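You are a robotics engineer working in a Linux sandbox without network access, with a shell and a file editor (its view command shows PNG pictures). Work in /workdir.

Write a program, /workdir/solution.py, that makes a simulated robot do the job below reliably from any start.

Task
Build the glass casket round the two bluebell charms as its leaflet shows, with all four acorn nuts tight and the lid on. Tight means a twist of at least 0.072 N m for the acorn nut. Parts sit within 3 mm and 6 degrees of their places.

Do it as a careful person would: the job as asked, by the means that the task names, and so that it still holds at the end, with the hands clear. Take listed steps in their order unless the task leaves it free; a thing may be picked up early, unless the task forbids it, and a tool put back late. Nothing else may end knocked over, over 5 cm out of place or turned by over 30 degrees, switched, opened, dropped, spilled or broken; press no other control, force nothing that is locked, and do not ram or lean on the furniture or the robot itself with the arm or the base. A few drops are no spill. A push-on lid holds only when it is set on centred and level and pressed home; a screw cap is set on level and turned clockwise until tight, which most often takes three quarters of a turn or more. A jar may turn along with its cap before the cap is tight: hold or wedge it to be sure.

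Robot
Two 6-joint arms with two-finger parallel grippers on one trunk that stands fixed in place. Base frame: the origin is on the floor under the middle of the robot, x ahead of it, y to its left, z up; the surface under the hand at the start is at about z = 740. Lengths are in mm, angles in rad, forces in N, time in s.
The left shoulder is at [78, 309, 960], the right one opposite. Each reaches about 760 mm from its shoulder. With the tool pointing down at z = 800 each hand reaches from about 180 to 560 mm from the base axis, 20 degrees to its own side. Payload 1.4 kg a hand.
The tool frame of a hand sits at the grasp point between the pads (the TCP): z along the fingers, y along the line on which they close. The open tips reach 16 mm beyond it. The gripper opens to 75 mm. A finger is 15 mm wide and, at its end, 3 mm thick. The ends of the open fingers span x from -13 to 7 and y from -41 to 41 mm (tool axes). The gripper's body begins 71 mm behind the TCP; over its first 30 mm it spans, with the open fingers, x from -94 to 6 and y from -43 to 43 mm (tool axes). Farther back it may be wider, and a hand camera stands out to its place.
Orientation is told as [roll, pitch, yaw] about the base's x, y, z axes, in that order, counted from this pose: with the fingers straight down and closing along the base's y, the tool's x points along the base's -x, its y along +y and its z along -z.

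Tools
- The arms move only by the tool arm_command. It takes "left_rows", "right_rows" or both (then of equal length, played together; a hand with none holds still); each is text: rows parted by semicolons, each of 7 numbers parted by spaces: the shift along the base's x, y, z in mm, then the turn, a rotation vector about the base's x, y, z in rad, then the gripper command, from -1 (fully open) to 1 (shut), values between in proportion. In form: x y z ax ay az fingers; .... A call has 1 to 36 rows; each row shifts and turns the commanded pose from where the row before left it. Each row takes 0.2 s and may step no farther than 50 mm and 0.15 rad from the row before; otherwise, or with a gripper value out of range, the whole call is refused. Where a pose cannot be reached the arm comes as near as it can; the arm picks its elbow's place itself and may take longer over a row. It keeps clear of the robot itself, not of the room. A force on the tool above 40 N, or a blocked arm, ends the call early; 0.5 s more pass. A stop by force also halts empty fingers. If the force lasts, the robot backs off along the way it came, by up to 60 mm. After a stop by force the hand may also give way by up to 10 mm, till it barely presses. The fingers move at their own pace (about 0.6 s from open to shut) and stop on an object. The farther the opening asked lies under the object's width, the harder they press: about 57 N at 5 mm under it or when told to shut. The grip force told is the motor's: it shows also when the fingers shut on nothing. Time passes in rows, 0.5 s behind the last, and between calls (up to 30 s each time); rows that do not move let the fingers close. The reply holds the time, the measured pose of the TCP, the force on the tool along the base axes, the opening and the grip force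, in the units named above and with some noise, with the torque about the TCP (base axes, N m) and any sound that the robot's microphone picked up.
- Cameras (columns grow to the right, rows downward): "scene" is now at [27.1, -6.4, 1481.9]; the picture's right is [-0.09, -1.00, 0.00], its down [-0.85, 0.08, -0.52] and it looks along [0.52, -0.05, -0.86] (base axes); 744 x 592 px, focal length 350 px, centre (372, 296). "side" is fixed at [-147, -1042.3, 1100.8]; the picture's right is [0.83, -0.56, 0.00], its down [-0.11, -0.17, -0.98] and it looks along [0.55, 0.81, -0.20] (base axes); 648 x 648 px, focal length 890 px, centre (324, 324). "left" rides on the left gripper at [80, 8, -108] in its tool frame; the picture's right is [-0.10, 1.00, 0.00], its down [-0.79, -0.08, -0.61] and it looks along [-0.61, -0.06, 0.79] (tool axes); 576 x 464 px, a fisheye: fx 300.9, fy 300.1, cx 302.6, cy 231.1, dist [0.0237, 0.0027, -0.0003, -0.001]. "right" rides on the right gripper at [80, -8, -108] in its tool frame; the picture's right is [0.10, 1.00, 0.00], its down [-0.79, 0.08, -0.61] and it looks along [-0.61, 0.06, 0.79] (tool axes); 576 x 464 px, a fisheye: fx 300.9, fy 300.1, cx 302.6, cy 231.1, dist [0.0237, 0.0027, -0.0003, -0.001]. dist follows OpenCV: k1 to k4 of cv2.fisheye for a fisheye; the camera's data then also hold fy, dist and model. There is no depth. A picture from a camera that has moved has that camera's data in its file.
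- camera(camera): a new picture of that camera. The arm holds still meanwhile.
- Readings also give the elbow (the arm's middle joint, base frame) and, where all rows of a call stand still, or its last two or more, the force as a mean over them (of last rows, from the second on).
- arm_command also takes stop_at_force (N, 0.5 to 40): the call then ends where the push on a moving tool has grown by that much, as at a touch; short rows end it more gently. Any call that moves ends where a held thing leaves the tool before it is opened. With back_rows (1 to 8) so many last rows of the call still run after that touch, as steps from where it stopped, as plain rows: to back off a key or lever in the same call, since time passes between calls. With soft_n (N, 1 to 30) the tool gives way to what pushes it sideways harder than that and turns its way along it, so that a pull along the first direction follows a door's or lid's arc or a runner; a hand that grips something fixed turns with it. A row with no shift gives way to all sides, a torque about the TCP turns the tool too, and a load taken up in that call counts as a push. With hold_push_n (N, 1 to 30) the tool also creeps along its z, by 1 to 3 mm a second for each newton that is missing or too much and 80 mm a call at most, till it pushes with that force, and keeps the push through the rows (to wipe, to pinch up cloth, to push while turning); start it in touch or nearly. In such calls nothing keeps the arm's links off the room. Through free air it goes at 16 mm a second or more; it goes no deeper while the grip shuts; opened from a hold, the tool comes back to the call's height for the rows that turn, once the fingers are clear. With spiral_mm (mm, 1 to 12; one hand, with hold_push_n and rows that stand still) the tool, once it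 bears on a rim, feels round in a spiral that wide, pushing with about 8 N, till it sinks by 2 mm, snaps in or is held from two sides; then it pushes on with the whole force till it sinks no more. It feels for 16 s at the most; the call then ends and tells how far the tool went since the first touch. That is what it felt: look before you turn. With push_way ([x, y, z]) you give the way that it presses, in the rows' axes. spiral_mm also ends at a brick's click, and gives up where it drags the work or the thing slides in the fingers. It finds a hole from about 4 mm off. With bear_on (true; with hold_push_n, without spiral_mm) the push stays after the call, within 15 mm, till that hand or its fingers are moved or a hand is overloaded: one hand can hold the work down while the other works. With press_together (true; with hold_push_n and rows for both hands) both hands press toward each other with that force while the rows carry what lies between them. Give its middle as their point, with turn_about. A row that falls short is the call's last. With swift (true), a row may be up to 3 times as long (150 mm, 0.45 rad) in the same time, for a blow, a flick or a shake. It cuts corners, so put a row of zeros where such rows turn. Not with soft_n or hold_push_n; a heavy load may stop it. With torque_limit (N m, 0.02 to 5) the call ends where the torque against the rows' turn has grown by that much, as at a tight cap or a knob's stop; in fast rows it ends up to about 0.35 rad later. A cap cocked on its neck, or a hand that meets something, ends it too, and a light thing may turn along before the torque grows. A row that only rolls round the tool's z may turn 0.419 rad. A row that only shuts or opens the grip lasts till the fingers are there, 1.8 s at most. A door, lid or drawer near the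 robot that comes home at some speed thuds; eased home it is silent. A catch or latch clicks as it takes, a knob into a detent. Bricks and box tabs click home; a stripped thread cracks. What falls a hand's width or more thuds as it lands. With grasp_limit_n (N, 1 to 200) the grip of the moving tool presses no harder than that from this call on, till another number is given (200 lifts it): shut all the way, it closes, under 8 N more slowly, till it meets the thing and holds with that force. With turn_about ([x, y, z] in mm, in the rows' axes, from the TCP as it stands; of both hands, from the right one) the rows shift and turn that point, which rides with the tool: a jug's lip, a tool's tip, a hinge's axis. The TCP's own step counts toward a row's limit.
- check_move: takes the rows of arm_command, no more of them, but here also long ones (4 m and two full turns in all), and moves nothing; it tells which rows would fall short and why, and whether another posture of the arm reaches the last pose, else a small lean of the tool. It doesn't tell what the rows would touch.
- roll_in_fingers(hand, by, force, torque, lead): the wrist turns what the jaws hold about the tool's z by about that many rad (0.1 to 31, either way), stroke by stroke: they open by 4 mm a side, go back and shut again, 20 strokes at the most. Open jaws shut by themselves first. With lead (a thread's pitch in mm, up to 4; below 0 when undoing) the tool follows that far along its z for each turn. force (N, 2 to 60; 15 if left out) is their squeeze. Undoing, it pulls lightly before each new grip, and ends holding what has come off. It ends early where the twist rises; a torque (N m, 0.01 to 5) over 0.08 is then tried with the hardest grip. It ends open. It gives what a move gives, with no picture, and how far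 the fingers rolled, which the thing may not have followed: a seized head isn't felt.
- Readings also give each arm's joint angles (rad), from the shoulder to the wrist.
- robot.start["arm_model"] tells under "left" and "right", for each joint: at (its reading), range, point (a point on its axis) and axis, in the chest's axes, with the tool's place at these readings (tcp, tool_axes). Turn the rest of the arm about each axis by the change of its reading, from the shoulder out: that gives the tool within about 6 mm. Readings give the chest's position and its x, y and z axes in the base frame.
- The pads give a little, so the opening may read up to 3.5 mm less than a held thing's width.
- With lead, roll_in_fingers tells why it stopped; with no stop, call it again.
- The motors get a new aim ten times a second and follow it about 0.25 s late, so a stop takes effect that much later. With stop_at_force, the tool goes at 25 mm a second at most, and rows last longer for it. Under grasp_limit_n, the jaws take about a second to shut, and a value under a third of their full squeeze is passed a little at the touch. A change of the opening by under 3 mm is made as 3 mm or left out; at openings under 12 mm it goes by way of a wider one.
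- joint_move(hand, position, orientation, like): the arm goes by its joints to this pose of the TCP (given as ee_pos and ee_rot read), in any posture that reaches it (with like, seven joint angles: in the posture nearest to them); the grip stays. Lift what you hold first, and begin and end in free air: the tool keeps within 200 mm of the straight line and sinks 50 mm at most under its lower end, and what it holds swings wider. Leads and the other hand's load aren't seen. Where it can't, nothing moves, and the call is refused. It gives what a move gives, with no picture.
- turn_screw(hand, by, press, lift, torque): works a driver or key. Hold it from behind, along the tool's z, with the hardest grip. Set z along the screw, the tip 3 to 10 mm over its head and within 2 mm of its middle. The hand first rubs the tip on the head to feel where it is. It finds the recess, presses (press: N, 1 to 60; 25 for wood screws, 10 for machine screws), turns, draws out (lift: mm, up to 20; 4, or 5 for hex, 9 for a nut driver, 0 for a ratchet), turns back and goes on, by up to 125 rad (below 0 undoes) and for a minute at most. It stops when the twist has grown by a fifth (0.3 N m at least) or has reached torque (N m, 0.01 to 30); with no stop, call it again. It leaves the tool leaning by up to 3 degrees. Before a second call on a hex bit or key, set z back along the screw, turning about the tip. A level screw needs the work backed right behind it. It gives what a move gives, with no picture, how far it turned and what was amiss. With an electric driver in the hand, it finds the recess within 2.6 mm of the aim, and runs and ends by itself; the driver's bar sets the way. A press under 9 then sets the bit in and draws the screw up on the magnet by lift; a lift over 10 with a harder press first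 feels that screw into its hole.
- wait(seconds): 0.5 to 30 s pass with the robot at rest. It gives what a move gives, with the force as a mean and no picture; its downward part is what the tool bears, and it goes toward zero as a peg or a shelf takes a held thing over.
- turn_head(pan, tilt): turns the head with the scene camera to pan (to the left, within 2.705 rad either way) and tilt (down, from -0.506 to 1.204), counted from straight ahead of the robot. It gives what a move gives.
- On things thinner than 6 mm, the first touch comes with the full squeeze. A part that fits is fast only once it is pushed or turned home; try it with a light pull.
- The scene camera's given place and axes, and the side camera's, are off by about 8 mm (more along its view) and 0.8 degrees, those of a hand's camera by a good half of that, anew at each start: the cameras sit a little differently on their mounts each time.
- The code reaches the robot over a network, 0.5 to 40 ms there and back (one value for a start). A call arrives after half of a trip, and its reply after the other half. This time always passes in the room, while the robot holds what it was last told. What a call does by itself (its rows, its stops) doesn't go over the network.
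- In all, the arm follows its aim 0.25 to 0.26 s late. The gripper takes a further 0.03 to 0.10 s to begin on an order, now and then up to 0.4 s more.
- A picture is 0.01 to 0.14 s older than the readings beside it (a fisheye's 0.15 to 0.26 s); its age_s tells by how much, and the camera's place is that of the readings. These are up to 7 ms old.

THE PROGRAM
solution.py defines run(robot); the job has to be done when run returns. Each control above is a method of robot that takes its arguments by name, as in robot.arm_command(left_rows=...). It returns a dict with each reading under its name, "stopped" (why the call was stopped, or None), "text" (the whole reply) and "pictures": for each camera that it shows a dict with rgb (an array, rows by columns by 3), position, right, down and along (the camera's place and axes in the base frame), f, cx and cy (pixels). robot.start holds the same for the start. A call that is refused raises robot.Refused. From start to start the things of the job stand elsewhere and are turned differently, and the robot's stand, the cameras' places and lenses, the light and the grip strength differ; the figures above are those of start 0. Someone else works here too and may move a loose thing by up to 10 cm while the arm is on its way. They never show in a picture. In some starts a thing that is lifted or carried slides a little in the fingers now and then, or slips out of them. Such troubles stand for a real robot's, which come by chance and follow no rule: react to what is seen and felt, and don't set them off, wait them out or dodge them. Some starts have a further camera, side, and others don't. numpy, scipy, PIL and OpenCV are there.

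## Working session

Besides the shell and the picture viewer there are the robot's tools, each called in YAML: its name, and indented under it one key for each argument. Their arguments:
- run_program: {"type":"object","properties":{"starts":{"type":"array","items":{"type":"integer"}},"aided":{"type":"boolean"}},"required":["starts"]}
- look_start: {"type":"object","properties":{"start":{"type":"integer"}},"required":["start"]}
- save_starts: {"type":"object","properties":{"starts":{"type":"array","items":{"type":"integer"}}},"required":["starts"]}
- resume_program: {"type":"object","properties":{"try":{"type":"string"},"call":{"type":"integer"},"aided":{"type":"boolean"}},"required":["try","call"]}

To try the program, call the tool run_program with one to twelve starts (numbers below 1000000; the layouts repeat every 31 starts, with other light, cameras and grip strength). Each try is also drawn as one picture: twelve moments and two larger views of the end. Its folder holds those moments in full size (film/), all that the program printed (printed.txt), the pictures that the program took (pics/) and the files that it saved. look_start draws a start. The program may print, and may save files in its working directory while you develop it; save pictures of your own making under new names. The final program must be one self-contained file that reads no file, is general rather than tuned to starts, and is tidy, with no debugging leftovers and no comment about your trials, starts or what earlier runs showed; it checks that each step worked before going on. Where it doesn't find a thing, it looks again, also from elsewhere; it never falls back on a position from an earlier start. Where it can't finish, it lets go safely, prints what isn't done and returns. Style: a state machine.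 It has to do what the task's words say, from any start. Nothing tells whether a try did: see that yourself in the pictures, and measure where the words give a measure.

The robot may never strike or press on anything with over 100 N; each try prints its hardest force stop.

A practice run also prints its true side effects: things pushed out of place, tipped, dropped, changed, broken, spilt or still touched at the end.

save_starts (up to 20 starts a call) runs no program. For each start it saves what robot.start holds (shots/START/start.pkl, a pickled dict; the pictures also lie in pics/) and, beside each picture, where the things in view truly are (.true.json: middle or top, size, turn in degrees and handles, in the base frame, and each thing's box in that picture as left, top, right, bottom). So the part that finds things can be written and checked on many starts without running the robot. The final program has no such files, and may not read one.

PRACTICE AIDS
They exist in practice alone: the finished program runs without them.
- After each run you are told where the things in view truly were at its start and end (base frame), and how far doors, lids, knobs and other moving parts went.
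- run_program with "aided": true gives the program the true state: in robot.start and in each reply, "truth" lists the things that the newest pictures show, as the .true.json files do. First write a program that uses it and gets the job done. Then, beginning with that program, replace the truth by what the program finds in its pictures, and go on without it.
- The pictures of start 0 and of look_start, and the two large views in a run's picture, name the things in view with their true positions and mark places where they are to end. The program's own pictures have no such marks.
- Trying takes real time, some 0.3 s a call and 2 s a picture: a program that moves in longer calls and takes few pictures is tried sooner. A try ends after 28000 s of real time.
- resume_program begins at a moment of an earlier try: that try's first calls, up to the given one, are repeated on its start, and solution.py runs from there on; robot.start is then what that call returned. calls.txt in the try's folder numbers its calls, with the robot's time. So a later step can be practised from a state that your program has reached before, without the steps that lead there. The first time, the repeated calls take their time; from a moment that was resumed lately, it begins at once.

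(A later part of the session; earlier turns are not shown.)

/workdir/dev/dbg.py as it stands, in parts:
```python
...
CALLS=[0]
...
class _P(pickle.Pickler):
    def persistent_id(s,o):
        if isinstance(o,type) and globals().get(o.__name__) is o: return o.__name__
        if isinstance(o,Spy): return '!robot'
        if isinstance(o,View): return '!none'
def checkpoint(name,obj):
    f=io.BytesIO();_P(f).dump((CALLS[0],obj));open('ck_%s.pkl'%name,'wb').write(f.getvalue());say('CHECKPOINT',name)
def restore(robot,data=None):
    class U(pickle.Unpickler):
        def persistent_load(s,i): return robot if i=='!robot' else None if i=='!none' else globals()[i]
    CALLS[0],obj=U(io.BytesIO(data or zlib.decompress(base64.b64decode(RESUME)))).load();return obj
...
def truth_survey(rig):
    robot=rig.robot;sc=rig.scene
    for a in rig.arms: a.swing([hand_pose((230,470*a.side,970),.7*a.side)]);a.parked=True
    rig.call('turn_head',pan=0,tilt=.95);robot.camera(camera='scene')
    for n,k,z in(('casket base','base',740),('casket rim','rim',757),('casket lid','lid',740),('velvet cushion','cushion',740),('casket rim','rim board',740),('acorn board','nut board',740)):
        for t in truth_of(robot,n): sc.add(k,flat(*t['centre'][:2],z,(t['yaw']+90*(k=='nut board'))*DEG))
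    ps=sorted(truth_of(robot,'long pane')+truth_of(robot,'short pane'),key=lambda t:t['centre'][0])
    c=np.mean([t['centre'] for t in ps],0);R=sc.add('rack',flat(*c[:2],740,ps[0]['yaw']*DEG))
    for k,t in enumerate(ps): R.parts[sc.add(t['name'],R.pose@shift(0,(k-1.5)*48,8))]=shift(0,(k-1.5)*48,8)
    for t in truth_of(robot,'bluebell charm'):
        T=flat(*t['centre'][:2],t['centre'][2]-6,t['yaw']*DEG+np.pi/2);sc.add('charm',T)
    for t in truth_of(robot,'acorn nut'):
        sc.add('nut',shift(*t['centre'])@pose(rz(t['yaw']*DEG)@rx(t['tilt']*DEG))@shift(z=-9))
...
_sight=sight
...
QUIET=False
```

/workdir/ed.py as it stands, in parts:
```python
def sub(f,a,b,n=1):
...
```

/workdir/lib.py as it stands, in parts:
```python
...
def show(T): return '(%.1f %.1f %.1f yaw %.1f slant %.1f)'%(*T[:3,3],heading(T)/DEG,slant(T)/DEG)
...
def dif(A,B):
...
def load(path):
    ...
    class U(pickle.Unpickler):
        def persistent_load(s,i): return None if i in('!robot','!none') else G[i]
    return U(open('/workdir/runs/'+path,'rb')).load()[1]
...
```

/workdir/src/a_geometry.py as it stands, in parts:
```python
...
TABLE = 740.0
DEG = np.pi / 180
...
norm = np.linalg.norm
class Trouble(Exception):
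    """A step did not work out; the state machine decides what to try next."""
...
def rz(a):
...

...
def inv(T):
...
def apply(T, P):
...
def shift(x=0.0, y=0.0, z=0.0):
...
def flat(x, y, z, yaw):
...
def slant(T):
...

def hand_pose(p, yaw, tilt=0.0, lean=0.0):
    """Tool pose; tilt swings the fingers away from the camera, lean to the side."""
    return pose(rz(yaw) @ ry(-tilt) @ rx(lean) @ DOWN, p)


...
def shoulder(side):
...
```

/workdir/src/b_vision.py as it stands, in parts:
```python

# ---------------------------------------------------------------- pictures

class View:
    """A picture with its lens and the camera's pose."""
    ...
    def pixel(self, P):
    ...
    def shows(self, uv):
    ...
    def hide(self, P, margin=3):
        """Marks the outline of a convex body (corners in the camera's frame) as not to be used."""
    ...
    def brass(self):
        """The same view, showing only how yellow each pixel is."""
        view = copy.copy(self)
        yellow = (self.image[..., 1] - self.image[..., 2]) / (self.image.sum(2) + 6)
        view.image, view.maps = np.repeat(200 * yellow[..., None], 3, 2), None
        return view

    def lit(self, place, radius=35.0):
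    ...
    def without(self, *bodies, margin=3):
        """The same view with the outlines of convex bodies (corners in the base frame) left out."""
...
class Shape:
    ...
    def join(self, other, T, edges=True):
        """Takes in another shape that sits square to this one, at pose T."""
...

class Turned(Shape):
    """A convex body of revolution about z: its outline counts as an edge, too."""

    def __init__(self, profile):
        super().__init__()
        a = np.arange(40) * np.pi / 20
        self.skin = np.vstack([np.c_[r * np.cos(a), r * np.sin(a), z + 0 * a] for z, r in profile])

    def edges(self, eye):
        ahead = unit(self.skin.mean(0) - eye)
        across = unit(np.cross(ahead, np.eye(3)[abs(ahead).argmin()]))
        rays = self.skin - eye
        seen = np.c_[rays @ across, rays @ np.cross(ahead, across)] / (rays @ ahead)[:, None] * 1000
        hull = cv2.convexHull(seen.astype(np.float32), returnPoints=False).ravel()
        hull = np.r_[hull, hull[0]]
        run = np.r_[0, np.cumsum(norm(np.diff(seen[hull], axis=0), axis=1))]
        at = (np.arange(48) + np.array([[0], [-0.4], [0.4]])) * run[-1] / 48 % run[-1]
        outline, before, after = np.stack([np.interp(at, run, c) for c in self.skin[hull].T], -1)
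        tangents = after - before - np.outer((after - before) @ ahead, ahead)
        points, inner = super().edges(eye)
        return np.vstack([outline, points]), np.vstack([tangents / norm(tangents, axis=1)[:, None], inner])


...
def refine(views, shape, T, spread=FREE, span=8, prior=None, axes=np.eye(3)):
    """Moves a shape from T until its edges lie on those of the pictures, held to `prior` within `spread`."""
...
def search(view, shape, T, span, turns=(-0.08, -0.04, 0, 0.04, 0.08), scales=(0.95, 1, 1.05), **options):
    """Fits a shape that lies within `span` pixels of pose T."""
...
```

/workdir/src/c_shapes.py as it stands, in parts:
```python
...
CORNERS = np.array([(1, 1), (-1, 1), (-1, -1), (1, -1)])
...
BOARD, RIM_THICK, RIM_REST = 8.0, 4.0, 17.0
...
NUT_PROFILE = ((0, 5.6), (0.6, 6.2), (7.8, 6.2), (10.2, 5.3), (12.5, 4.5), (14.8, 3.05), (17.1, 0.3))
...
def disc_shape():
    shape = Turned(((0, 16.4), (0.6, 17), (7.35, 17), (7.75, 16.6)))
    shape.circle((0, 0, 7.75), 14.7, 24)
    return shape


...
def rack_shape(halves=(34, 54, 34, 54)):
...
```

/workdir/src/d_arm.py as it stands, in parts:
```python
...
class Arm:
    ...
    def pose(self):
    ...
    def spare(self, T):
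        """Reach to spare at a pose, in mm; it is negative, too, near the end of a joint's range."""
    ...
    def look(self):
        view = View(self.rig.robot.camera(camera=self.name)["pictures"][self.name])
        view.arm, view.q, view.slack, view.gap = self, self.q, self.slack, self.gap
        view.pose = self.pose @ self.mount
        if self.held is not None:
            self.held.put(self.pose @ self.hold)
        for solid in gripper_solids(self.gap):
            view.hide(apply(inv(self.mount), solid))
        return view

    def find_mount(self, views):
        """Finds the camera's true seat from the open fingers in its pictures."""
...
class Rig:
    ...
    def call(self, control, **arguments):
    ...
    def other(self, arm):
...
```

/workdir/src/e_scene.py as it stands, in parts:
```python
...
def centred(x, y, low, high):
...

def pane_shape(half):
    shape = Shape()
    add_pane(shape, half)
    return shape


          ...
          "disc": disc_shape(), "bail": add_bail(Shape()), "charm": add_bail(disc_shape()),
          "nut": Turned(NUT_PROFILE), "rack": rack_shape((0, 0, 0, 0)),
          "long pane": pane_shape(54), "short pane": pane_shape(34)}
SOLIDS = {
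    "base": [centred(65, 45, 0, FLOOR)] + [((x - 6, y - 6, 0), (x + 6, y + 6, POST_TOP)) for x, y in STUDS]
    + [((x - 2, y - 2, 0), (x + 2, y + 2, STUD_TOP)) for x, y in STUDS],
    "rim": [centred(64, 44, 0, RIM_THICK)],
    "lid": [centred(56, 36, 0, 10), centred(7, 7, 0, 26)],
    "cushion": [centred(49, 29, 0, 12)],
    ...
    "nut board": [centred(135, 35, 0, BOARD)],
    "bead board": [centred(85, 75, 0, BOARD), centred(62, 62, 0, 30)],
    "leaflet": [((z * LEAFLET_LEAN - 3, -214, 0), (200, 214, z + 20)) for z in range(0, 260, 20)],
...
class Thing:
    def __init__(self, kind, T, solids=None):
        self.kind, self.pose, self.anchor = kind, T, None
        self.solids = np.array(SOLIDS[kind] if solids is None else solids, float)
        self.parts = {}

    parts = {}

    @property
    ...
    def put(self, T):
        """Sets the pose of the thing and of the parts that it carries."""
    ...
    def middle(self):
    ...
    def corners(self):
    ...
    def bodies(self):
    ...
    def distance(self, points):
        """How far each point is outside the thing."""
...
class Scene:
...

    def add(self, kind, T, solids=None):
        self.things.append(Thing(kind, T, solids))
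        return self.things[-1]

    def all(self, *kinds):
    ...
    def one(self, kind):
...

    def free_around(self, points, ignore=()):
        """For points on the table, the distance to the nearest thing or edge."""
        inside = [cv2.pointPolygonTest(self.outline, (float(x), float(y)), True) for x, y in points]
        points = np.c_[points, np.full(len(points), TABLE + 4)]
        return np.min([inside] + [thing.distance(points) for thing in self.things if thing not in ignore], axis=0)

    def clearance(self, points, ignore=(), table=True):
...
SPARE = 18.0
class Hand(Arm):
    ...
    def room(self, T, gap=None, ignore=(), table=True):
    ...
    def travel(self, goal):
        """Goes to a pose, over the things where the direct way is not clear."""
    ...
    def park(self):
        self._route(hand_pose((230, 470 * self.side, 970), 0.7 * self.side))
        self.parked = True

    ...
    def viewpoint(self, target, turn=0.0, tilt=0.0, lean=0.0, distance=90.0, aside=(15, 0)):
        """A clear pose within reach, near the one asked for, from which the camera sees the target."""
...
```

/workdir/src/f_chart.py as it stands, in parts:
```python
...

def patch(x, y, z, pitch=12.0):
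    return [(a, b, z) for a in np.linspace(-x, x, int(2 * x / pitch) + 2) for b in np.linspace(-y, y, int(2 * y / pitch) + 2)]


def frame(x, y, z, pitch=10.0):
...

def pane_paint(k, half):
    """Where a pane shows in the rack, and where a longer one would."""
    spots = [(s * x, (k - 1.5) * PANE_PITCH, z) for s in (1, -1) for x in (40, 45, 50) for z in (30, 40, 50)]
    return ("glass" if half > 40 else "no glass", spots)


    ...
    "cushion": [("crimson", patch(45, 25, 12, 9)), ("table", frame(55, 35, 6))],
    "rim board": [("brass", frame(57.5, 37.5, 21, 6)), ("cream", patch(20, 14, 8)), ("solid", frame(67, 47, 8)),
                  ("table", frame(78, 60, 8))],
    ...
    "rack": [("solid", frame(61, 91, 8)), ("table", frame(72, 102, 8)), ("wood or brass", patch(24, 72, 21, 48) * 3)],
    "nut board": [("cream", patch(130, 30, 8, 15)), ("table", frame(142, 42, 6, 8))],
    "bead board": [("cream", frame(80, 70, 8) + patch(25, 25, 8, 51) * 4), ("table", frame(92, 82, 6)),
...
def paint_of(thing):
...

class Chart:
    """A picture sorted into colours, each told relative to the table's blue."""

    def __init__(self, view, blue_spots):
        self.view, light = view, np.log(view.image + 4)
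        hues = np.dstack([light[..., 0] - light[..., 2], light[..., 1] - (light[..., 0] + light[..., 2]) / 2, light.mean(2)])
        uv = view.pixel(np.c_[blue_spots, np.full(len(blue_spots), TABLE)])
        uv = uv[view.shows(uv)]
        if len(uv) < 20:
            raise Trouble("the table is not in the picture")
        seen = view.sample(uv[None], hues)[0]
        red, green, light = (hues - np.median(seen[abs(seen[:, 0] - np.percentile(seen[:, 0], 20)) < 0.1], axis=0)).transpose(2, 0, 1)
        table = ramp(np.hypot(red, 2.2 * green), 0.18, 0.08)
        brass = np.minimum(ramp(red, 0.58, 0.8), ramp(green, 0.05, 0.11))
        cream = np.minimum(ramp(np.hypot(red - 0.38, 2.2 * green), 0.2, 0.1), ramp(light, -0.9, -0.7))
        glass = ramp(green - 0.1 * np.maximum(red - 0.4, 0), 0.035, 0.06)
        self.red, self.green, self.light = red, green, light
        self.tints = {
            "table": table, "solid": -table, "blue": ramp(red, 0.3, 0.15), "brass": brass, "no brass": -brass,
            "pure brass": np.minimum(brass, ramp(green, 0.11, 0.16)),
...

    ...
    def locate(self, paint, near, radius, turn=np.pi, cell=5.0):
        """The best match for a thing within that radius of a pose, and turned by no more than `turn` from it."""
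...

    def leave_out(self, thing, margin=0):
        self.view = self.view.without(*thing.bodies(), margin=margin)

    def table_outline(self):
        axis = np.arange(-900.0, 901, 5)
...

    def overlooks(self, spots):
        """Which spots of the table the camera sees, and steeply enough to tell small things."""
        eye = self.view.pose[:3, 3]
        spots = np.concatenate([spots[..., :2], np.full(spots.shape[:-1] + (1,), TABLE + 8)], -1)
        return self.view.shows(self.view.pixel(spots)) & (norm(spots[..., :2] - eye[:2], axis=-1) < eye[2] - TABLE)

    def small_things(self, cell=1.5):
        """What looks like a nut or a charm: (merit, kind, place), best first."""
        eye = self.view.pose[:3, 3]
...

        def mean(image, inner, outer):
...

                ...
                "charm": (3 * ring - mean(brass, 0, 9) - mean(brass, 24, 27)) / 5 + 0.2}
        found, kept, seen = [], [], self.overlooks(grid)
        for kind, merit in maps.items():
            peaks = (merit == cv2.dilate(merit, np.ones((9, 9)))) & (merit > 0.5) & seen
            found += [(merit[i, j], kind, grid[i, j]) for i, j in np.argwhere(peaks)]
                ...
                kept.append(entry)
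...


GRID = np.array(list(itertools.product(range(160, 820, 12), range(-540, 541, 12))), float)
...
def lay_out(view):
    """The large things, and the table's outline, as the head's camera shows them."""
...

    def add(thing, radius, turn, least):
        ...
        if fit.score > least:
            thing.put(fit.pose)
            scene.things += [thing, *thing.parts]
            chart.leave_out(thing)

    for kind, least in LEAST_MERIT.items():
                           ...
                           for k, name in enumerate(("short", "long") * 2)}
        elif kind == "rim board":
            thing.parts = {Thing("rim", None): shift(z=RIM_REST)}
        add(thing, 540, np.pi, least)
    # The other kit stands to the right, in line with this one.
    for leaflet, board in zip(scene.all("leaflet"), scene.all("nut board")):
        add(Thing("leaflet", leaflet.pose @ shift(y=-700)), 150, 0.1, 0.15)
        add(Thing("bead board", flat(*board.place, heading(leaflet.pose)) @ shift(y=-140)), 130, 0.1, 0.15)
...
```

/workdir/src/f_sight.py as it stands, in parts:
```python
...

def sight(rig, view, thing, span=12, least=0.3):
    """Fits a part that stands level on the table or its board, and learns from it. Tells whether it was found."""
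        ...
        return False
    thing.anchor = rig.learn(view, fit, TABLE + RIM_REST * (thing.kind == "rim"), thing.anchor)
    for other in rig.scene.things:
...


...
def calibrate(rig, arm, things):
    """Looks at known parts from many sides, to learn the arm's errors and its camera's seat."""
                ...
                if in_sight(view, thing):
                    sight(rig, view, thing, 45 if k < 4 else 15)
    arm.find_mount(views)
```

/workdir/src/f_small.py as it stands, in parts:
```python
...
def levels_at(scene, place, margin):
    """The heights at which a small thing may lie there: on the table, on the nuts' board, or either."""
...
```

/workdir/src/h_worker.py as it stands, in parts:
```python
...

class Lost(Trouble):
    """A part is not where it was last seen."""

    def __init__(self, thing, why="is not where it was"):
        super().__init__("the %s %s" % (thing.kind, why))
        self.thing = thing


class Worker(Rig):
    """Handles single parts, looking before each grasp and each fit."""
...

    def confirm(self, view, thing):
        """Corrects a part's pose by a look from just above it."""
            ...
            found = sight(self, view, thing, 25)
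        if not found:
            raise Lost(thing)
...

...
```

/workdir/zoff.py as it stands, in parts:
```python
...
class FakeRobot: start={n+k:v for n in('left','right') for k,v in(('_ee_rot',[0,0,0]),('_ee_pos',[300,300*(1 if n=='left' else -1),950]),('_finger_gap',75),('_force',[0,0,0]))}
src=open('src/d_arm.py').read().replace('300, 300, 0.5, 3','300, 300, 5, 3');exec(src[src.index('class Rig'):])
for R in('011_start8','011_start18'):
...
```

```bash
cd /workdir; python3 - <<'E'
from ed import sub
sub('src/b_vision.py','''class Turned(Shape):
    """A convex body of revolution about z: its outline counts as an edge, too."""

    def __init__(self, profile):
        super().__init__()
        a = np.arange(40) * np.pi / 20
        self.skin = np.vstack([np.c_[r * np.cos(a), r * np.sin(a), z + 0 * a] for z, r in profile])
''','''def turned(profile):
    a = np.arange(40) * np.pi / 20
    return np.vstack([np.c_[r * np.cos(a), r * np.sin(a), z + 0 * a] for z, r in profile])


class Convex(Shape):
    """A convex body, given by points on its skin: its outline counts as an edge, too."""

    def __init__(self, skin):
        super().__init__()
        self.skin = skin
''')
sub('src/b_vision.py','''        view = copy.copy(self)
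        yellow = (self.image[..., 1] - self.image[..., 2]) / (self.image.sum(2) + 6)
        view.image, view.maps = np.repeat(200 * yellow[..., None], 3, 2), None
        return view
''','''        return self.showing(200 * (self.image[..., 1] - self.image[..., 2]) / (self.image.sum(2) + 6))

    def showing(self, grey):
        view = copy.copy(self)
        view.image, view.maps = np.repeat(grey[..., None], 3, 2), None
        return view
''')
sub('src/c_shapes.py','Turned(((0, 16.4), (0.6, 17), (7.35, 17), (7.75, 16.6)))','Convex(turned(((0, 16.4), (0.6, 17), (7.35, 17), (7.75, 16.6))))')
sub('src/e_scene.py','''Turned(NUT_PROFILE), "rack": rack_shape((0, 0, 0, 0)),''','''Convex(turned(NUT_PROFILE)), "rack": rack_shape((0, 0, 0, 0)),
          "nut board": Convex(np.array(frame(135, 35, 0) + frame(135, 35, BOARD))),''')
s=open('src/f_chart.py').read();a=s.index('def patch');b=s.index('def pane_paint');blk=s[a:b]
open('src/f_chart.py','w').write(s[:a]+s[b:])
sub('src/e_scene.py','def pane_shape',blk+'def pane_shape')
sub('src/e_scene.py','centred(62, 62, 0, 30)],','centred(62, 62, 0, 30), ((-70, -330, 0), (70, -110, 70)), ((-90, -520, 0), (90, -330, 140))],')
sub('src/e_scene.py','''hand_pose((230, 470 * self.side, 970), 0.7 * self.side)''','''hand_pose((200, 500 * self.side, 1000), 0.95 * self.side)''')
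sub('src/e_scene.py','''    def free_around(self, points, ignore=()):
        """For points on the table, the distance to the nearest thing or edge."""
        inside = [cv2.pointPolygonTest(self.outline, (float(x), float(y)), True) for x, y in points]
        points = np.c_[points, np.full(len(points), TABLE + 4)]
        return np.min([inside] + [thing.distance(points) for thing in self.things if thing not in ignore], axis=0)
''','''    def inside(self, points):
        """How far points are from the table's edge, inward."""
        return np.array([cv2.pointPolygonTest(self.outline, (float(p[0]), float(p[1])), True) for p in points])

    def free_around(self, points, ignore=()):
        """For points on the table, the distance to the nearest thing or edge."""
        points = np.c_[points[:, :2], np.full(len(points), TABLE + 4)]
        return np.min([self.inside(points)] + [thing.distance(points) for thing in self.things if thing not in ignore], axis=0)
''')
sub('src/f_chart.py','''            thing.put(fit.pose)
            scene.things += [thing, *thing.parts]
            chart.leave_out(thing)
''','''            thing.put(fit.pose)
            scene.things += [thing, *thing.parts]
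            chart.view = chart.view.without(*thing.bodies(), margin=0)
''')
sub('src/f_chart.py','''        elif kind == "rim board":
            thing.parts = {Thing("rim", None): shift(z=RIM_REST)}
        add(thing, 540, np.pi, least)
''','''        add(thing, 540, np.pi, least)
    for board in scene.all("rim board"):
        scene.add("rim", board.pose @ shift(z=RIM_REST))
''')
sub('src/f_chart.py','''    def leave_out(self, thing, margin=0):
        self.view = self.view.without(*thing.bodies(), margin=margin)

''','')
sub('src/f_chart.py','''    def overlooks(self, spots):
        """Which spots of the table the camera sees, and steeply enough to tell small things."""
        eye = self.view.pose[:3, 3]
        spots = np.concatenate([spots[..., :2], np.full(spots.shape[:-1] + (1,), TABLE + 8)], -1)
        return self.view.shows(self.view.pixel(spots)) & (norm(spots[..., :2] - eye[:2], axis=-1) < eye[2] - TABLE)

''','')
sub('src/f_chart.py','self.overlooks(grid)','overlooks(self.view, grid)')
sub('src/f_chart.py','(merit > 0.5) & seen','(merit > 0.55) & seen')
sub('src/f_chart.py','''class Chart:''','''def overlooks(view, spots):
    """Which spots of the table the camera sees, and steeply enough to tell small things."""
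    eye = view.pose[:3, 3]
    spots = np.concatenate([spots[..., :2], np.full(spots.shape[:-1] + (1,), TABLE + 8)], -1)
    return view.shows(view.pixel(spots)) & (norm(spots[..., :2] - eye[:2], axis=-1) < eye[2] - TABLE)


class Chart:''')
sub('src/f_chart.py','''        self.red, self.green, self.light = red, green, light
''','')
s=open('src/f_sight.py').read()
a=s.index('def sight(');b=s.index('    thing.anchor = rig.learn')
s=s[:a]+'''def chart_of(scene, view, but=()):
    """The chart of a hand's picture, with the held part and the things in `but` left out."""
    hiding = [*but] + [view.arm.held] * (view.arm.held is not None)
    return Chart(view.without(*(body for thing in hiding for body in thing.bodies())), GRID[scene.free_around(GRID) > 15])


def sight(rig, view, thing, span=12, least=0.3, within=0, turn=0.25):
    """Fits a part that stands level on the table or its board, and learns from it. Tells whether it was found.

    With `within`, the part is first sought by its colours that far around.
    """
    shape, held, guess = thing.shape, view.arm.held, thing.pose
    clear = view if held is None else view.without(held.corners())
    if within:
        rough = chart_of(rig.scene, view).locate(paint_of(thing), guess, within, turn)
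        say('   rough', thing.kind, rough.score, dif(guess, rough.pose))
        if rough.score < 0.25:
            return False
        guess = rough.pose
    fit = search(clear, shape, guess, span)
    if fit.score < least or slant(fit.pose) > 12 * DEG:
        return False
'''+s[b:]
s=s.replace('sight(rig, view, thing, 45 if k < 4 else 15)','sight(rig, view, thing, 15, within=70 * (k < 3 or thing.anchor is None))')
open('src/f_sight.py','w').write(s)
E
cat > src/g_survey.py <<'E'


# ---------------------------------------------------------------- knowing where everything is

class Lost(Trouble):
    """A part is not where it was last seen."""

    def __init__(self, thing, why="is not where it was"):
        super().__init__("the %s %s" % (thing.kind, why))
        self.thing = thing


LARGE = ("base", "cushion", "rack", "rim", "lid")
SMALL = {"charm": 2, "nut": 4}
HEAD_VIEWS = ((0, 0.95), (-0.4, 1.05), (0.4, 1.05), (0, 0.7))
PINCH_REACH = 662.0


class Surveyor(Rig):
    """Finds the large things with the head's camera, and the small ones with those of the hands."""

    @property
    def base(self):
        return self.scene.one("base")

    def carrier(self, thing):
        return next((other for other in self.scene.things if thing in other.parts), None)

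    def nearest_arm(self, place):
        return min(self.arms, key=lambda arm: arm.distance(place))

    def too_far(self, thing):
        return self.nearest_arm(thing.middle).distance(thing.middle) > PINCH_REACH

    def take_stock(self):
        for arm in self.arms:
            arm.park()
        for pan, tilt in HEAD_VIEWS:
            self.call("turn_head", pan=pan, tilt=tilt)
            found = lay_out(View(self.robot.camera(camera="scene")["pictures"]["scene"]))
            missing = [kind for kind in LARGE if not found.all(kind)]
            if not missing:
                self.scene.things, self.scene.outline = found.things, found.outline
                return
        raise Trouble("not found: " + ", ".join(missing))

    def calibrate_arms(self):
        """Calibrates both arms, and brings what only the head has seen into line with what they saw."""
        large = self.scene.all(*LARGE)
        surveyed = {thing: thing.pose for thing in self.scene.things}
        outline = np.c_[self.scene.outline, np.zeros(len(self.scene.outline))]
        for arm in self.arms:
            calibrate(self, arm, [self.base] + sorted(set(large) - {self.base}, key=lambda thing: arm.distance(thing.place))[:2])
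            seen = [thing for thing in large if thing.anchor is not None]
            if len(seen) < 2:
                raise Trouble("the %s hand's camera does not find the parts" % arm.name)
            change = rigid_match(np.array([surveyed[thing][:3, 3] for thing in seen]), np.array([thing.place for thing in seen]))
            for thing in self.scene.things:
                if thing.anchor is None and thing.kind != "slab" and self.carrier(thing) is None:
                    thing.put(change @ surveyed[thing])
            self.scene.outline = apply(change, outline)[:, :2].astype(np.float32)
        self.scene.one("rim board").put(shift(z=TABLE - self.scene.one("rim").place[2]) @ self.scene.one("rim").pose)

    def overviews(self, arm):
        """Poses from which a hand's camera looks down on the table."""
        poses = [hand_pose(shoulder(arm.side) + rz(azimuth) @ (r, 0, z), azimuth + turn, tilt)
                 for azimuth in np.arange(-40, 81, 15) * DEG * -arm.side for r in (240, 330, 420, 510) for z in (-80, 0)
                 for turn in (0, 1.3, -1.3) for tilt in (0, 0.3)]
        return [T for T in poses if arm.spare(T) > SPARE and T[0, 3] > 200 and arm.room(T) > 30]

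    def strangers(self, view, but=None):
        """Nuts and charms in a hand's picture that are not known yet: (kind, place)."""
        small = [thing for thing in self.scene.all(*SMALL) if thing is not but]
        large = [thing for thing in self.scene.things if thing.kind not in (*SMALL, "nut board")]
        chart = chart_of(self.scene, view, large)
        for board in self.scene.all("nut board"):
            fit = refine([chart.view.showing(40 * chart.tints["table"])], board.shape, board.pose, (3, 3, 0.01, 1e-4, 1e-4, 0.01), 4)
            board.pose = fit.pose if fit.score > 0.3 else board.pose
        found = [(kind, place) for _, kind, place in chart.small_things()
                 if self.scene.free_around(place[None], self.scene.all(*SMALL, "nut board"))[0] > 1
                 and all(norm((thing.middle - place)[:2]) > (14, 26, 30)[(thing.kind, kind).count("charm")] for thing in small)]
        return found, chart.view

    def missing(self):
        return [kind for kind, count in SMALL.items() if len(self.scene.all(kind)) < count]

    def search_table(self, centre):
        """Looks over the table, first near that place, until all charms and nuts are known."""
        spots = GRID[self.scene.free_around(GRID, self.scene.all(*SMALL, "nut board")) > 4]
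        weight = (1 + (norm(spots - centre[:2], axis=1) / 220) ** 2) ** -2
        poses = [(arm, T) for arm in self.arms for T in self.overviews(arm)]

        def gain(arm, T):
            arm.last_open_view.pose = T @ arm.mount
            return weight[overlooks(arm.last_open_view, spots)].sum() * (0.6 if arm.parked else 1)

        for _ in range(16):
            if not self.missing():
                return
            arm, T = poses.pop(np.argmax([gain(*entry) for entry in poses]))
            arm.grip = -1.0
            arm.travel(T)
            found, view = self.strangers(arm.look())
            weight[np.all([overlooks(view, spots + 16 * corner) for corner in CORNERS], axis=0)] *= 0.03
            say('overview', arm.name, show(T), [(k, p[:2].round()) for k, p in found])
            for kind, place in found:
                self.take_in(kind, place)
        if self.missing():
            raise Trouble("not found: a " + " and a ".join(self.missing()))

    def take_in(self, kind, place):
        thing = self.scene.add(kind, flat(*place[:2], max(levels_at(self.scene, place, 0.1)), 0))
        try:
            if not self.too_far(thing):
                self.study(thing)
            if any(norm((other.middle - thing.middle)[:2]) < 10 for other in self.scene.all(*SMALL) if other is not thing):
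                raise Lost(thing)
        except Lost:
            self.scene.things.remove(thing)

    def study(self, thing):
        """Looks at a charm or nut from two sides, to tell what it is and how it lies."""
        arm, views = self.nearest_arm(thing.middle), []
        arm.grip = -1.0
        for turn in (0.7, -0.9):
            arm.travel(arm.viewpoint(thing.middle, turn, distance=55, aside=(0, 0)))
            views.append(arm.look())
            near = sorted(self.strangers(views[-1], thing)[0], key=lambda entry: norm(entry[1] - thing.middle))
            if len(views) == 1 and near and norm(near[0][1] - thing.middle) < 35:
                thing.become(near[0][0], flat(*near[0][1][:2], thing.place[2], 0))
            spread = 15 if len(views) == 1 else 8
            fit = (fit_nut if thing.kind == "nut" else fit_charm)(views, thing.middle, levels_at(self.scene, thing.middle, spread), spread)
            say('   study', thing.kind, fit.score, show(fit.pose), [(k, p[:2].round()) for k, p in near[:1]])
            if fit.score < (0.55 if thing.kind == "nut" else 0.18):
                raise Lost(thing)
            thing.pose = fit.pose
        thing.studied = True
E
python3 - <<'E'
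from ed import sub
s=open('src/h_worker.py').read()
a=s.index('class Lost');b=s.index('    def confirm')
open('src/h_worker.py','w').write(s[:a]+'''class Worker(Surveyor):
    """Handles single parts, looking before each grasp and each fit."""

'''+s[b:])
sub('src/e_scene.py','''        self.kind, self.pose, self.anchor = kind, T, None
        self.solids = np.array(SOLIDS[kind] if solids is None else solids, float)
        self.parts = {}

    parts = {}
''','''        self.anchor, self.parts = None, {}
        self.become(kind, T)

    def become(self, kind, T):
        self.kind, self.pose, self.solids, self.studied = kind, T, np.array(SOLIDS[kind], float), False
''')
sub('src/e_scene.py','def __init__(self, kind, T, solids=None):','def __init__(self, kind, T):')
sub('src/e_scene.py','''    def add(self, kind, T, solids=None):
        self.things.append(Thing(kind, T, solids))''','''    def add(self, kind, T):
        self.things.append(Thing(kind, T))''')
sub('src/a_geometry.py','def hand_pose','''def rigid_match(before, after):
    """The shift and turn on the table that best brings points to their new places."""
    a, b = ((points - points.mean(0)) @ (1, 1j, 0) for points in (before, after))
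    turn = np.angle((b * a.conj()).sum())
    return flat(*(after.mean(0) - rz(turn) @ before.mean(0))[:2], 0, turn)


def hand_pose''')
sub('src/d_arm.py','''            view.hide(apply(inv(self.mount), solid))
''','''            view.hide(apply(inv(self.mount), solid))
        if self.gap > 70:
            self.last_open_view = copy.copy(view)
''')
sub('dev/dbg.py',"if isinstance(o,View): return '!none'","if isinstance(o,View): return ('!view',{k:v for k,v in o.picture.items() if k!='rgb'},cv2.imencode('.png',o.hidden)[1].tobytes())")
sub('dev/dbg.py',"return robot if i=='!robot' else None if i=='!none' else globals()[i]","return robot if i=='!robot' else None if i=='!none' else blank(*i[1:]) if type(i) is tuple else globals()[i]")
sub('dev/dbg.py',"def restore(","""def blank(lens,h):
    h=cv2.imdecode(np.frombuffer(h,np.uint8),0);v=View({**lens,'rgb':np.zeros(h.shape+(3,),np.uint8)});v.hidden=h;return v
def restore(""")
sub('lib.py',"return None if i in('!robot','!none') else G[i]","return None if i in('!robot','!none') or type(i) is tuple else G[i]")
E
cat >> dev/dbg.py <<'E'
_say=say
DETAIL=[]
def say(*a):
    line='[%d] '%CALLS[0]+' '.join(str(np.round(x,2) if isinstance(x,(float,np.floating)) else x) for x in a)
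    DETAIL.append(line)
    if not QUIET: print(line)
def tell(*a): say(*a);QUIET and print(DETAIL[-1])
_dump2=dump
def dump(): _dump2();open('detail.txt','w').write('\n'.join(DETAIL)+'\n')
def sight(rig,view,thing,*a,**k):
    old=thing.pose;an=thing.anchor;r=_sight(rig,view,thing,*a,**k);say('sight',view.arm.name,thing.kind,r,dif(old,thing.pose),an,thing.anchor);return r
E
cat > dev/x14.py <<'E'
@guarded
def run(robot):
    w=Worker(robot);w.take_stock();truth=robot.last_truth;pickle.dump(truth,open('truth.pkl','wb'))
    w.calibrate_arms();checkpoint('cal',w)
    try: w.search_table(w.scene.one('nut board').place)
    finally:
        checkpoint('survey',w);tell(robot.r.start['time'],w.reply['time'],[(t.kind[0],*t.middle.round().tolist()) for t in w.scene.all(*SMALL)])
E
python3 build.py dbg x14 QUIET=True
```

```text
(no output)
```

run_program:
  starts: [32,35,36]
  aided: true

```text
start 32: the program ran to its end; ended at 209 s after 97 calls; force stops 0; side effects: none; picture: runs/029_start32/film.png
truly, at the start (base frame, mm): casket base middle [561.0, 133.0, 773.0], turned 59.0 degrees; velvet cushion middle [403.0, 164.0, 746.0], turned 27.0 degrees; bluebell charm middle [355.0, -48.0, 746.0], turned 84.0 degrees; bluebell charm middle [773.0, -202.0, 752.0], turned 159.0 degrees; long pane middle [611.0, 360.0, 771.0], turned -77.0 degrees; short pane middle [564.0, 349.0, 771.0], turned -77.0 degrees; long pane middle [517.0, 338.0, 771.0], turned -77.0 degrees; short pane middle [470.0, 327.0, 771.0], turned -77.0 degrees; casket rim middle [569.0, -56.0, 759.0], turned -96.0 degrees; casket lid middle [449.0, -59.0, 753.0], turned -92.0 degrees; acorn nut middle [344.0, -1.0, 747.0], turned 157.0 degrees; acorn nut middle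 [373.0, -114.0, 747.0], turned -128.0 degrees; acorn nut middle [368.0, 93.0, 747.0], turned -3.0 degrees; acorn nut middle [548.0, -251.0, 746.0], turned -130.0 degrees; fluted bead middle [460.0, -295.0, 752.0], turned 0.0 degrees; rim board middle [569.0, -56.0, 748.0], turned -96.0 degrees
truly, at the end (base frame, mm): casket base middle [561.0, 133.0, 773.0], turned 59.0 degrees; velvet cushion middle [403.0, 164.0, 746.0], turned 27.0 degrees; bluebell charm middle [355.0, -48.0, 746.0], turned 84.0 degrees; bluebell charm middle [773.0, -202.0, 752.0], turned 159.0 degrees; long pane middle [611.0, 360.0, 771.0], turned -77.0 degrees; short pane middle [564.0, 349.0, 771.0], turned -77.0 degrees; long pane middle [517.0, 338.0, 771.0], turned -77.0 degrees; short pane middle [470.0, 327.0, 771.0], turned -77.0 degrees; casket rim middle [569.0, -56.0, 759.0], turned -96.0 degrees; casket lid middle [449.0, -59.0, 753.0], turned -92.0 degrees; acorn nut middle [344.0, -1.0, 747.0], turned 157.0 degrees; acorn nut middle [373.0, -114.0, 747.0], turned -128.0 degrees; acorn nut middle [368.0, 93.0, 747.0], turned -3.0 degrees; acorn nut middle [548.0, -251.0, 746.0], turned -130.0 degrees; faceted bead middle [460.0, -345.0, 758.0], turned 0.0 degrees; glass pearl middle [460.0, -395.0, 755.0], turned 0.0 degrees
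[97] 0.0 208.5 [('n', 763.0, -205.0, 747.0), ('n', 547.0, -264.0, 746.0), ('n', 346.0, -9.0, 746.0), ('n', 372.0, -121.0, 746.0), ('c', 362.0, -56.0, 744.0), ('n', 367.0, 85.0, 746.0)]
Traceback (most recent call last):
  File "solution.py", line 2007, in run
    try: f(Spy(robot))
         ~^^^^^^^^^^^^
  File "solution.py", line 2042, in run
    try: w.search_table(w.scene.one('nut board').place)
         ~~~~~~~~~~~~~~^^^^^^^^^^^^^^^^^^^^^^^^^^^^^^^^
  File "solution.py", line 1758, in search_table
    raise Trouble("not found: a " + " and a ".join(self.missing()))
<run_path>.Trouble: not found: a charm
Traceback (most recent call last):
  File "solution.py", line 2007, in run
    try: f(Spy(robot))
         ~^^^^^^^^^^^^
  File "solution.py", line 2042, in run
    try: w.search_table(w.scene.one('nut board').place)
         ~~~~~~~~~~~~~~^^^^^^^^^^^^^^^^^^^^^^^^^^^^^^^^
  File "solution.py", line 1758, in search_table
    raise Trouble("not found: a " + " and a ".join(self.missing()))
<run_path>.Trouble: not found: a charm

start 35: the program ran to its end; ended at 210 s after 97 calls; force stops 0; side effects: none; picture: runs/029_start35/film.png
truly, at the start (base frame, mm): casket base middle [598.0, 63.0, 773.0], turned 75.0 degrees; velvet cushion middle [402.0, 65.0, 746.0], turned -5.0 degrees; bluebell charm middle [572.0, -293.0, 754.0], turned 177.0 degrees; bluebell charm middle [539.0, -181.0, 746.0], turned -171.0 degrees; long pane middle [584.0, 233.0, 771.0], turned -96.0 degrees; short pane middle [536.0, 238.0, 771.0], turned -96.0 degrees; long pane middle [488.0, 243.0, 771.0], turned -96.0 degrees; short pane middle [440.0, 248.0, 771.0], turned -96.0 degrees; casket rim middle [637.0, -138.0, 759.0], turned -93.0 degrees; casket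 lid middle [429.0, -169.0, 753.0], turned 113.0 degrees; acorn nut middle [476.0, -39.0, 747.0], turned 80.0 degrees; acorn nut middle [492.0, 13.0, 747.0], turned 168.0 degrees; acorn nut middle [383.0, -331.0, 747.0], turned -23.0 degrees; acorn nut middle [784.0, -171.0, 747.0], turned 112.0 degrees; fluted bead middle [510.0, -395.0, 752.0], turned 0.0 degrees; pane board middle [512.0, 241.0, 750.0], turned -96.0 degrees
truly, at the end (base frame, mm): casket base middle [598.0, 63.0, 773.0], turned 75.0 degrees; velvet cushion middle [402.0, 65.0, 746.0], turned -5.0 degrees; bluebell charm middle [572.0, -293.0, 754.0], turned 177.0 degrees; bluebell charm middle [539.0, -181.0, 746.0], turned -171.0 degrees; long pane middle [584.0, 233.0, 771.0], turned -96.0 degrees; short pane middle [536.0, 238.0, 771.0], turned -96.0 degrees; long pane middle [488.0, 243.0, 771.0], turned -96.0 degrees; short pane middle [440.0, 248.0, 771.0], turned -96.0 degrees; casket rim middle [637.0, -138.0, 759.0], turned -93.0 degrees; casket lid middle [429.0, -169.0, 753.0], turned 113.0 degrees; acorn nut middle [476.0, -39.0, 747.0], turned 80.0 degrees; acorn nut middle [492.0, 13.0, 747.0], turned 168.0 degrees; acorn nut middle [383.0, -331.0, 747.0], turned -23.0 degrees; acorn nut middle [784.0, -171.0, 747.0], turned 112.0 degrees; fluted bead middle [510.0, -395.0, 752.0], turned 0.0 degrees; faceted bead middle [510.0, -445.0, 758.0], turned 0.0 degrees
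[97] 0.0 209.8 [('n', 375.0, -326.0, 746.0), ('n', 466.0, -34.0, 746.0), ('c', 566.0, -275.0, 752.0), ('c', 530.0, -164.0, 744.0), ('n', 486.0, 17.0, 746.0)]
Traceback (most recent call last):
  File "solution.py", line 2007, in run
    try: f(Spy(robot))
         ~^^^^^^^^^^^^
  File "solution.py", line 2042, in run
    try: w.search_table(w.scene.one('nut board').place)
         ~~~~~~~~~~~~~~^^^^^^^^^^^^^^^^^^^^^^^^^^^^^^^^
  File "solution.py", line 1758, in search_table
    raise Trouble("not found: a " + " and a ".join(self.missing()))
<run_path>.Trouble: not found: a nut
Traceback (most recent call last):
  File "solution.py", line 2007, in run
    try: f(Spy(robot))
         ~^^^^^^^^^^^^
  File "solution.py", line 2042, in run
    try: w.search_table(w.scene.one('nut board').place)
         ~~~~~~~~~~~~~~^^^^^^^^^^^^^^^^^^^^^^^^^^^^^^^^
  File "solution.py", line 1758, in search_table
    raise Trouble("not found: a " + " and a ".join(self.missing()))
<run_path>.Trouble: not found: a nut

start 36: the program ran to its end; ended at 200 s after 97 calls; force stops 0; side effects: none; picture: runs/029_start36/film.png
truly, at the start (base frame, mm): casket base middle [518.0, -110.0, 773.0], turned 74.0 degrees; velvet cushion middle [429.0, 38.0, 746.0], turned 167.0 degrees; bluebell charm middle [192.0, -229.0, 754.0], turned -46.0 degrees; bluebell charm middle [301.0, -411.0, 754.0], turned -113.0 degrees; long pane middle [694.0, 50.0, 771.0], turned -121.0 degrees; short pane middle [653.0, 74.0, 771.0], turned -121.0 degrees; long pane middle [611.0, 99.0, 771.0], turned -121.0 degrees; short pane middle [570.0, 123.0, 771.0], turned -121.0 degrees; casket rim middle [390.0, -267.0, 759.0], turned -133.0 degrees; casket lid middle [326.0, -156.0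, 753.0], turned -132.0 degrees; acorn nut middle [402.0, -449.0, 747.0], turned 19.0 degrees; acorn nut middle [305.0, -47.0, 747.0], turned 100.0 degrees; acorn nut middle [517.0, -472.0, 747.0], turned 44.0 degrees; acorn nut middle [349.0, 1.0, 747.0], turned 81.0 degrees; acorn board middle [258.0, -343.0, 744.0], turned -137.0 degrees; rim board middle [390.0, -267.0, 748.0], turned -133.0 degrees
truly, at the end (base frame, mm): casket base middle [518.0, -110.0, 773.0], turned 74.0 degrees; velvet cushion middle [429.0, 38.0, 746.0], turned 167.0 degrees; bluebell charm middle [192.0, -229.0, 754.0], turned -46.0 degrees; bluebell charm middle [301.0, -411.0, 754.0], turned -113.0 degrees; long pane middle [694.0, 50.0, 771.0], turned -121.0 degrees; short pane middle [653.0, 74.0, 771.0], turned -121.0 degrees; long pane middle [611.0, 99.0, 771.0], turned -121.0 degrees; short pane middle [570.0, 123.0, 771.0], turned -121.0 degrees; casket rim middle [390.0, -267.0, 759.0], turned -133.0 degrees; casket lid middle [326.0, -156.0, 753.0], turned -132.0 degrees; acorn nut middle [402.0, -449.0, 747.0], turned 19.0 degrees; acorn nut middle [305.0, -47.0, 747.0], turned 100.0 degrees; acorn nut middle [517.0, -472.0, 747.0], turned 44.0 degrees; acorn nut middle [349.0, 1.0, 747.0], turned 81.0 degrees; acorn board middle [258.0, -343.0, 744.0], turned -137.0 degrees; spare green bead middle [191.0, -396.0, 758.0], turned -45.0 degrees
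[97] 0.0 199.9 [('c', 293.0, -411.0, 752.0), ('n', 401.0, -455.0, 746.0), ('n', 354.0, -3.0, 746.0), ('n', 310.0, -51.0, 746.0), ('n', 515.0, -481.0, 746.0)]
Traceback (most recent call last):
  File "solution.py", line 2007, in run
    try: f(Spy(robot))
         ~^^^^^^^^^^^^
  File "solution.py", line 2042, in run
    try: w.search_table(w.scene.one('nut board').place)
         ~~~~~~~~~~~~~~^^^^^^^^^^^^^^^^^^^^^^^^^^^^^^^^
  File "solution.py", line 1758, in search_table
    raise Trouble("not found: a " + " and a ".join(self.missing()))
<run_path>.Trouble: not found: a charm
Traceback (most recent call last):
  File "solution.py", line 2007, in run
    try: f(Spy(robot))
         ~^^^^^^^^^^^^
  File "solution.py", line 2042, in run
    try: w.search_table(w.scene.one('nut board').place)
         ~~~~~~~~~~~~~~^^^^^^^^^^^^^^^^^^^^^^^^^^^^^^^^
  File "solution.py", line 1758, in search_table
    raise Trouble("not found: a " + " and a ".join(self.missing()))
<run_path>.Trouble: not found: a charm
```

```bash
cd /workdir; for s in 32 35 36; do grep -E "overview|study|False" runs/029_start$s/detail.txt | sed 's/array//g' | cut -c1-170 | head -24; echo; done; grep -E "rough|sight" runs/029_start36/detail.txt | head -14
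```

```text
[45] overview right (478.4 -263.4 960.0 yaw 0.0 slant 180.0) [('nut', ([ 763., -205.])), ('nut', ([ 546., -264.]))]
[47]    study nut 1.25 (550.6 -270.5 746.4 yaw 139.9 slant 90.0) [('nut', ([ 543., -265.]))]
[49]    study nut 1.24 (551.8 -269.0 746.4 yaw 136.9 slant 90.0) [('nut', ([ 545., -263.]))]
[51] overview right (478.4 -263.4 960.0 yaw 0.0 slant 180.0) []
[53] overview right (454.7 -156.4 960.0 yaw 0.0 slant 180.0) [('nut', ([350., -14.])), ('nut', ([ 375., -124.]))]
[55]    study nut 1.01 (350.5 -11.7 746.4 yaw 159.2 slant 90.0) [('nut', ([345., -10.]))]
[57]    study nut 1.14 (352.2 -11.3 746.5 yaw 159.6 slant 90.0) [('nut', ([344.,  -9.]))]
[59]    study nut 1.24 (375.8 -116.1 746.4 yaw -128.7 slant 90.0) [('nut', ([ 371., -123.]))]
[61]    study nut 1.24 (376.6 -116.2 746.4 yaw -131.3 slant 90.0) [('nut', ([ 371., -120.]))]
[63] overview right (454.7 -156.4 960.0 yaw 0.0 slant 180.0) []
[65] overview right (478.4 -263.4 960.0 yaw 5.0 slant 162.8) [('charm', ([362., -64.]))]
[67]    study charm 0.65 (362.3 -56.6 740.1 yaw 173.1 slant 0.0) [('charm', ([362., -59.]))]
[69]    study charm 0.59 (362.2 -55.8 740.1 yaw 173.4 slant 0.0) [('charm', ([360., -56.]))]
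[71] overview right (388.7 -271.2 960.0 yaw 0.0 slant 180.0) []
[73] overview right (388.7 -271.2 960.0 yaw 0.0 slant 180.0) []
[75] overview right (473.6 -372.9 960.0 yaw 0.0 slant 180.0) []
[77] overview right (473.6 -372.9 960.0 yaw 0.0 slant 180.0) []
[79] overview right (473.6 -372.9 960.0 yaw -10.0 slant 162.8) []
[81] overview right (454.7 -156.4 960.0 yaw 20.0 slant 162.8) [('nut', ([370.,  78.]))]
[84]    study nut 1.08 (367.4 85.3 740.0 yaw 0.0 slant 0.0) [('nut', ([364.,  85.]))]
[86]    study nut 1.06 (360.1 84.9 746.5 yaw -2.8 slant 90.0) [('nut', ([368.,  85.]))]
[89] overview right (478.4 -263.4 960.0 yaw -69.5 slant 162.8) []
[91] overview right (454.7 -156.4 960.0 yaw -54.5 slant 162.8) []
[93] overview right (404.0 -59.1 960.0 yaw 0.0 slant 180.0) []

[45] overview right (388.7 -271.2 960.0 yaw 0.0 slant 180.0) [('nut', ([ 377., -327.])), ('nut', ([463., -39.]))]
[47]    study nut 1.19 (368.6 -323.1 746.4 yaw -21.6 slant 90.0) [('nut', ([ 373., -326.]))]
[49]    study nut 1.14 (369.1 -323.1 746.4 yaw -23.5 slant 90.0) [('nut', ([ 372., -324.]))]
[51]    study nut 1.31 (465.8 -34.5 740.0 yaw 0.0 slant 0.0) [('nut', ([465., -37.]))]
[53]    study nut 1.16 (464.9 -41.1 746.5 yaw 83.0 slant 90.0) [('nut', ([465., -34.]))]
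[55] overview right (473.6 -372.9 960.0 yaw -84.5 slant 162.8) []
[57] overview right (478.4 -263.4 960.0 yaw 5.0 slant 162.8) [('charm', ([ 565., -277.]))]
[59]    study charm 0.52 (565.1 -277.0 747.9 yaw -91.8 slant 0.0) [('charm', ([ 568., -275.]))]
[61]    study charm 0.52 (565.8 -274.8 748.0 yaw -91.3 slant 0.0) [('charm', ([ 570., -278.]))]
[63] overview right (478.4 -263.4 960.0 yaw -69.5 slant 162.8) []
[65] overview right (385.0 -357.3 960.0 yaw 0.0 slant 180.0) []
[67] overview right (473.6 -372.9 960.0 yaw 64.5 slant 162.8) [('nut', ([ 527., -187.]))]
[69]    study charm 0.55 (529.5 -165.6 740.0 yaw -79.8 slant 0.0) [('charm', ([ 528., -169.]))]
[71]    study charm 0.6 (530.0 -164.3 740.0 yaw -79.6 slant 0.0) [('charm', ([ 528., -164.]))]
[73] overview right (473.6 -372.9 960.0 yaw -10.0 slant 162.8) []
[75] overview right (478.4 -263.4 960.0 yaw 79.5 slant 162.8) []
[77] overview right (454.7 -156.4 960.0 yaw 20.0 slant 162.8) [('nut', ([483.,  16.]))]
[80]    study nut 1.24 (493.6 16.9 746.5 yaw 170.2 slant 90.0) [('nut', ([486.,  18.]))]
[82]    study nut 1.25 (493.0 15.4 746.5 yaw 169.3 slant 90.0) [('nut', ([487.,  17.]))]
[84] overview left (404.0 59.1 960.0 yaw 0.0 slant 180.0) []
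[87] overview right (385.0 -357.3 960.0 yaw 0.0 slant 180.0) []
[89] overview right (478.4 -263.4 880.0 yaw 0.0 slant 180.0) []
[91] overview right (385.0 -357.3 960.0 yaw 0.0 slant 180.0) []
[93] overview right (473.6 -372.9 880.0 yaw 0.0 slant 180.0) []

[46] overview right (299.1 -279.1 960.0 yaw 0.0 slant 180.0) [('charm', ([ 294., -412.])), ('nut', ([ 399., -455.])), ('nut', ([352., -10.])), ('nut', ([309., -58.]))]
[48]    study charm 0.6 (293.0 -411.9 748.1 yaw -23.2 slant 0.0) [('charm', ([ 296., -411.]))]
[50]    study charm 0.64 (293.3 -411.0 748.1 yaw -23.5 slant 0.0) [('charm', ([ 294., -414.]))]
[52]    study nut 1.25 (393.8 -457.9 746.4 yaw 19.7 slant 90.0) [('nut', ([ 397., -457.]))]
[54]    study nut 1.2 (394.1 -457.6 746.4 yaw 20.5 slant 90.0) [('nut', ([ 400., -455.]))]
[57]    study nut 1.4 (353.9 -9.9 746.4 yaw 83.9 slant 90.0) [('nut', ([354.,  -7.]))]
[59]    study nut 1.31 (353.2 -10.3 746.4 yaw 82.7 slant 90.0) [('nut', ([353.,  -4.]))]
[61]    study nut 1.43 (311.1 -57.1 746.4 yaw 99.2 slant 90.0) [('nut', ([310., -53.]))]
[63]    study nut 1.34 (310.9 -58.0 746.4 yaw 97.4 slant 90.0) [('nut', ([309., -53.]))]
[65] overview right (296.4 -341.7 960.0 yaw 0.0 slant 180.0) []
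[67] overview right (277.5 -401.4 960.0 yaw 0.0 slant 180.0) [('nut', ([ 512., -481.]))]
[69]    study nut 1.41 (510.5 -485.6 746.4 yaw 45.7 slant 90.0) [('nut', ([ 512., -482.]))]
[71]    study nut 1.38 (510.2 -485.7 746.4 yaw 47.5 slant 90.0) [('nut', ([ 512., -481.]))]
[73] overview right (388.7 -271.2 960.0 yaw 0.0 slant 180.0) []
[75] overview right (385.0 -357.3 960.0 yaw 0.0 slant 180.0) []
[77] overview right (370.1 -187.1 960.0 yaw 0.0 slant 180.0) []
[79] overview right (359.1 -439.5 960.0 yaw 0.0 slant 180.0) []
[81] overview right (285.5 -217.9 960.0 yaw 0.0 slant 180.0) []
[83] overview right (296.4 -341.7 960.0 yaw -10.0 slant 162.8) []
[85] overview right (296.4 -341.7 960.0 yaw 0.0 slant 180.0) []
[87] overview right (243.9 -454.3 960.0 yaw 0.0 slant 180.0) []
[89] overview right (385.0 -357.3 960.0 yaw 0.0 slant 180.0) []
[91] overview right (388.7 -271.2 960.0 yaw 0.0 slant 180.0) []
[93] overview right (296.4 -341.7 880.0 yaw 0.0 slant 180.0) []

[10]    rough cushion 0.96 (4.50 5.50 0.00 | 0.00 0.00 -0.36)
[10] sight left cushion True (24.28 -1.22 0.01 | 0.00 0.00 -0.99) None 0
[10]    rough lid 1.0 (27.50 -7.00 0.00 | 0.00 0.00 -0.36)
[10] sight left lid True (25.04 -8.48 0.04 | 0.00 0.00 -2.23) None 1
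[12]    rough lid 0.65 (1.00 10.50 0.00 | 0.00 0.00 -0.72)
[12] sight left lid True (-0.88 1.18 -0.02 | 0.00 0.00 1.79) 1 1
[12]    rough base 0.84 (26.50 -9.50 0.00 | 0.00 0.00 3.22)
[12] sight left base True (27.01 -7.56 0.16 | 0.00 0.00 1.33) None 2
[14] sight left cushion True (-1.25 -0.77 -0.14 | 0.00 0.00 0.00) 0 0
[16] sight left cushion True (-3.43 1.36 -0.21 | 0.00 0.00 -0.02) 0 0
[16] sight left lid True (-0.14 -0.48 -0.06 | 0.00 0.00 0.00) 1 1
[18] sight left base True (0.21 -0.00 -0.11 | 0.00 0.00 -0.07) 2 2
[20] sight left cushion True (0.27 -0.05 -0.09 | 0.00 0.00 0.07) 0 0
[20] sight left lid True (0.07 0.61 0.03 | 0.00 0.00 0.04) 1 1
```

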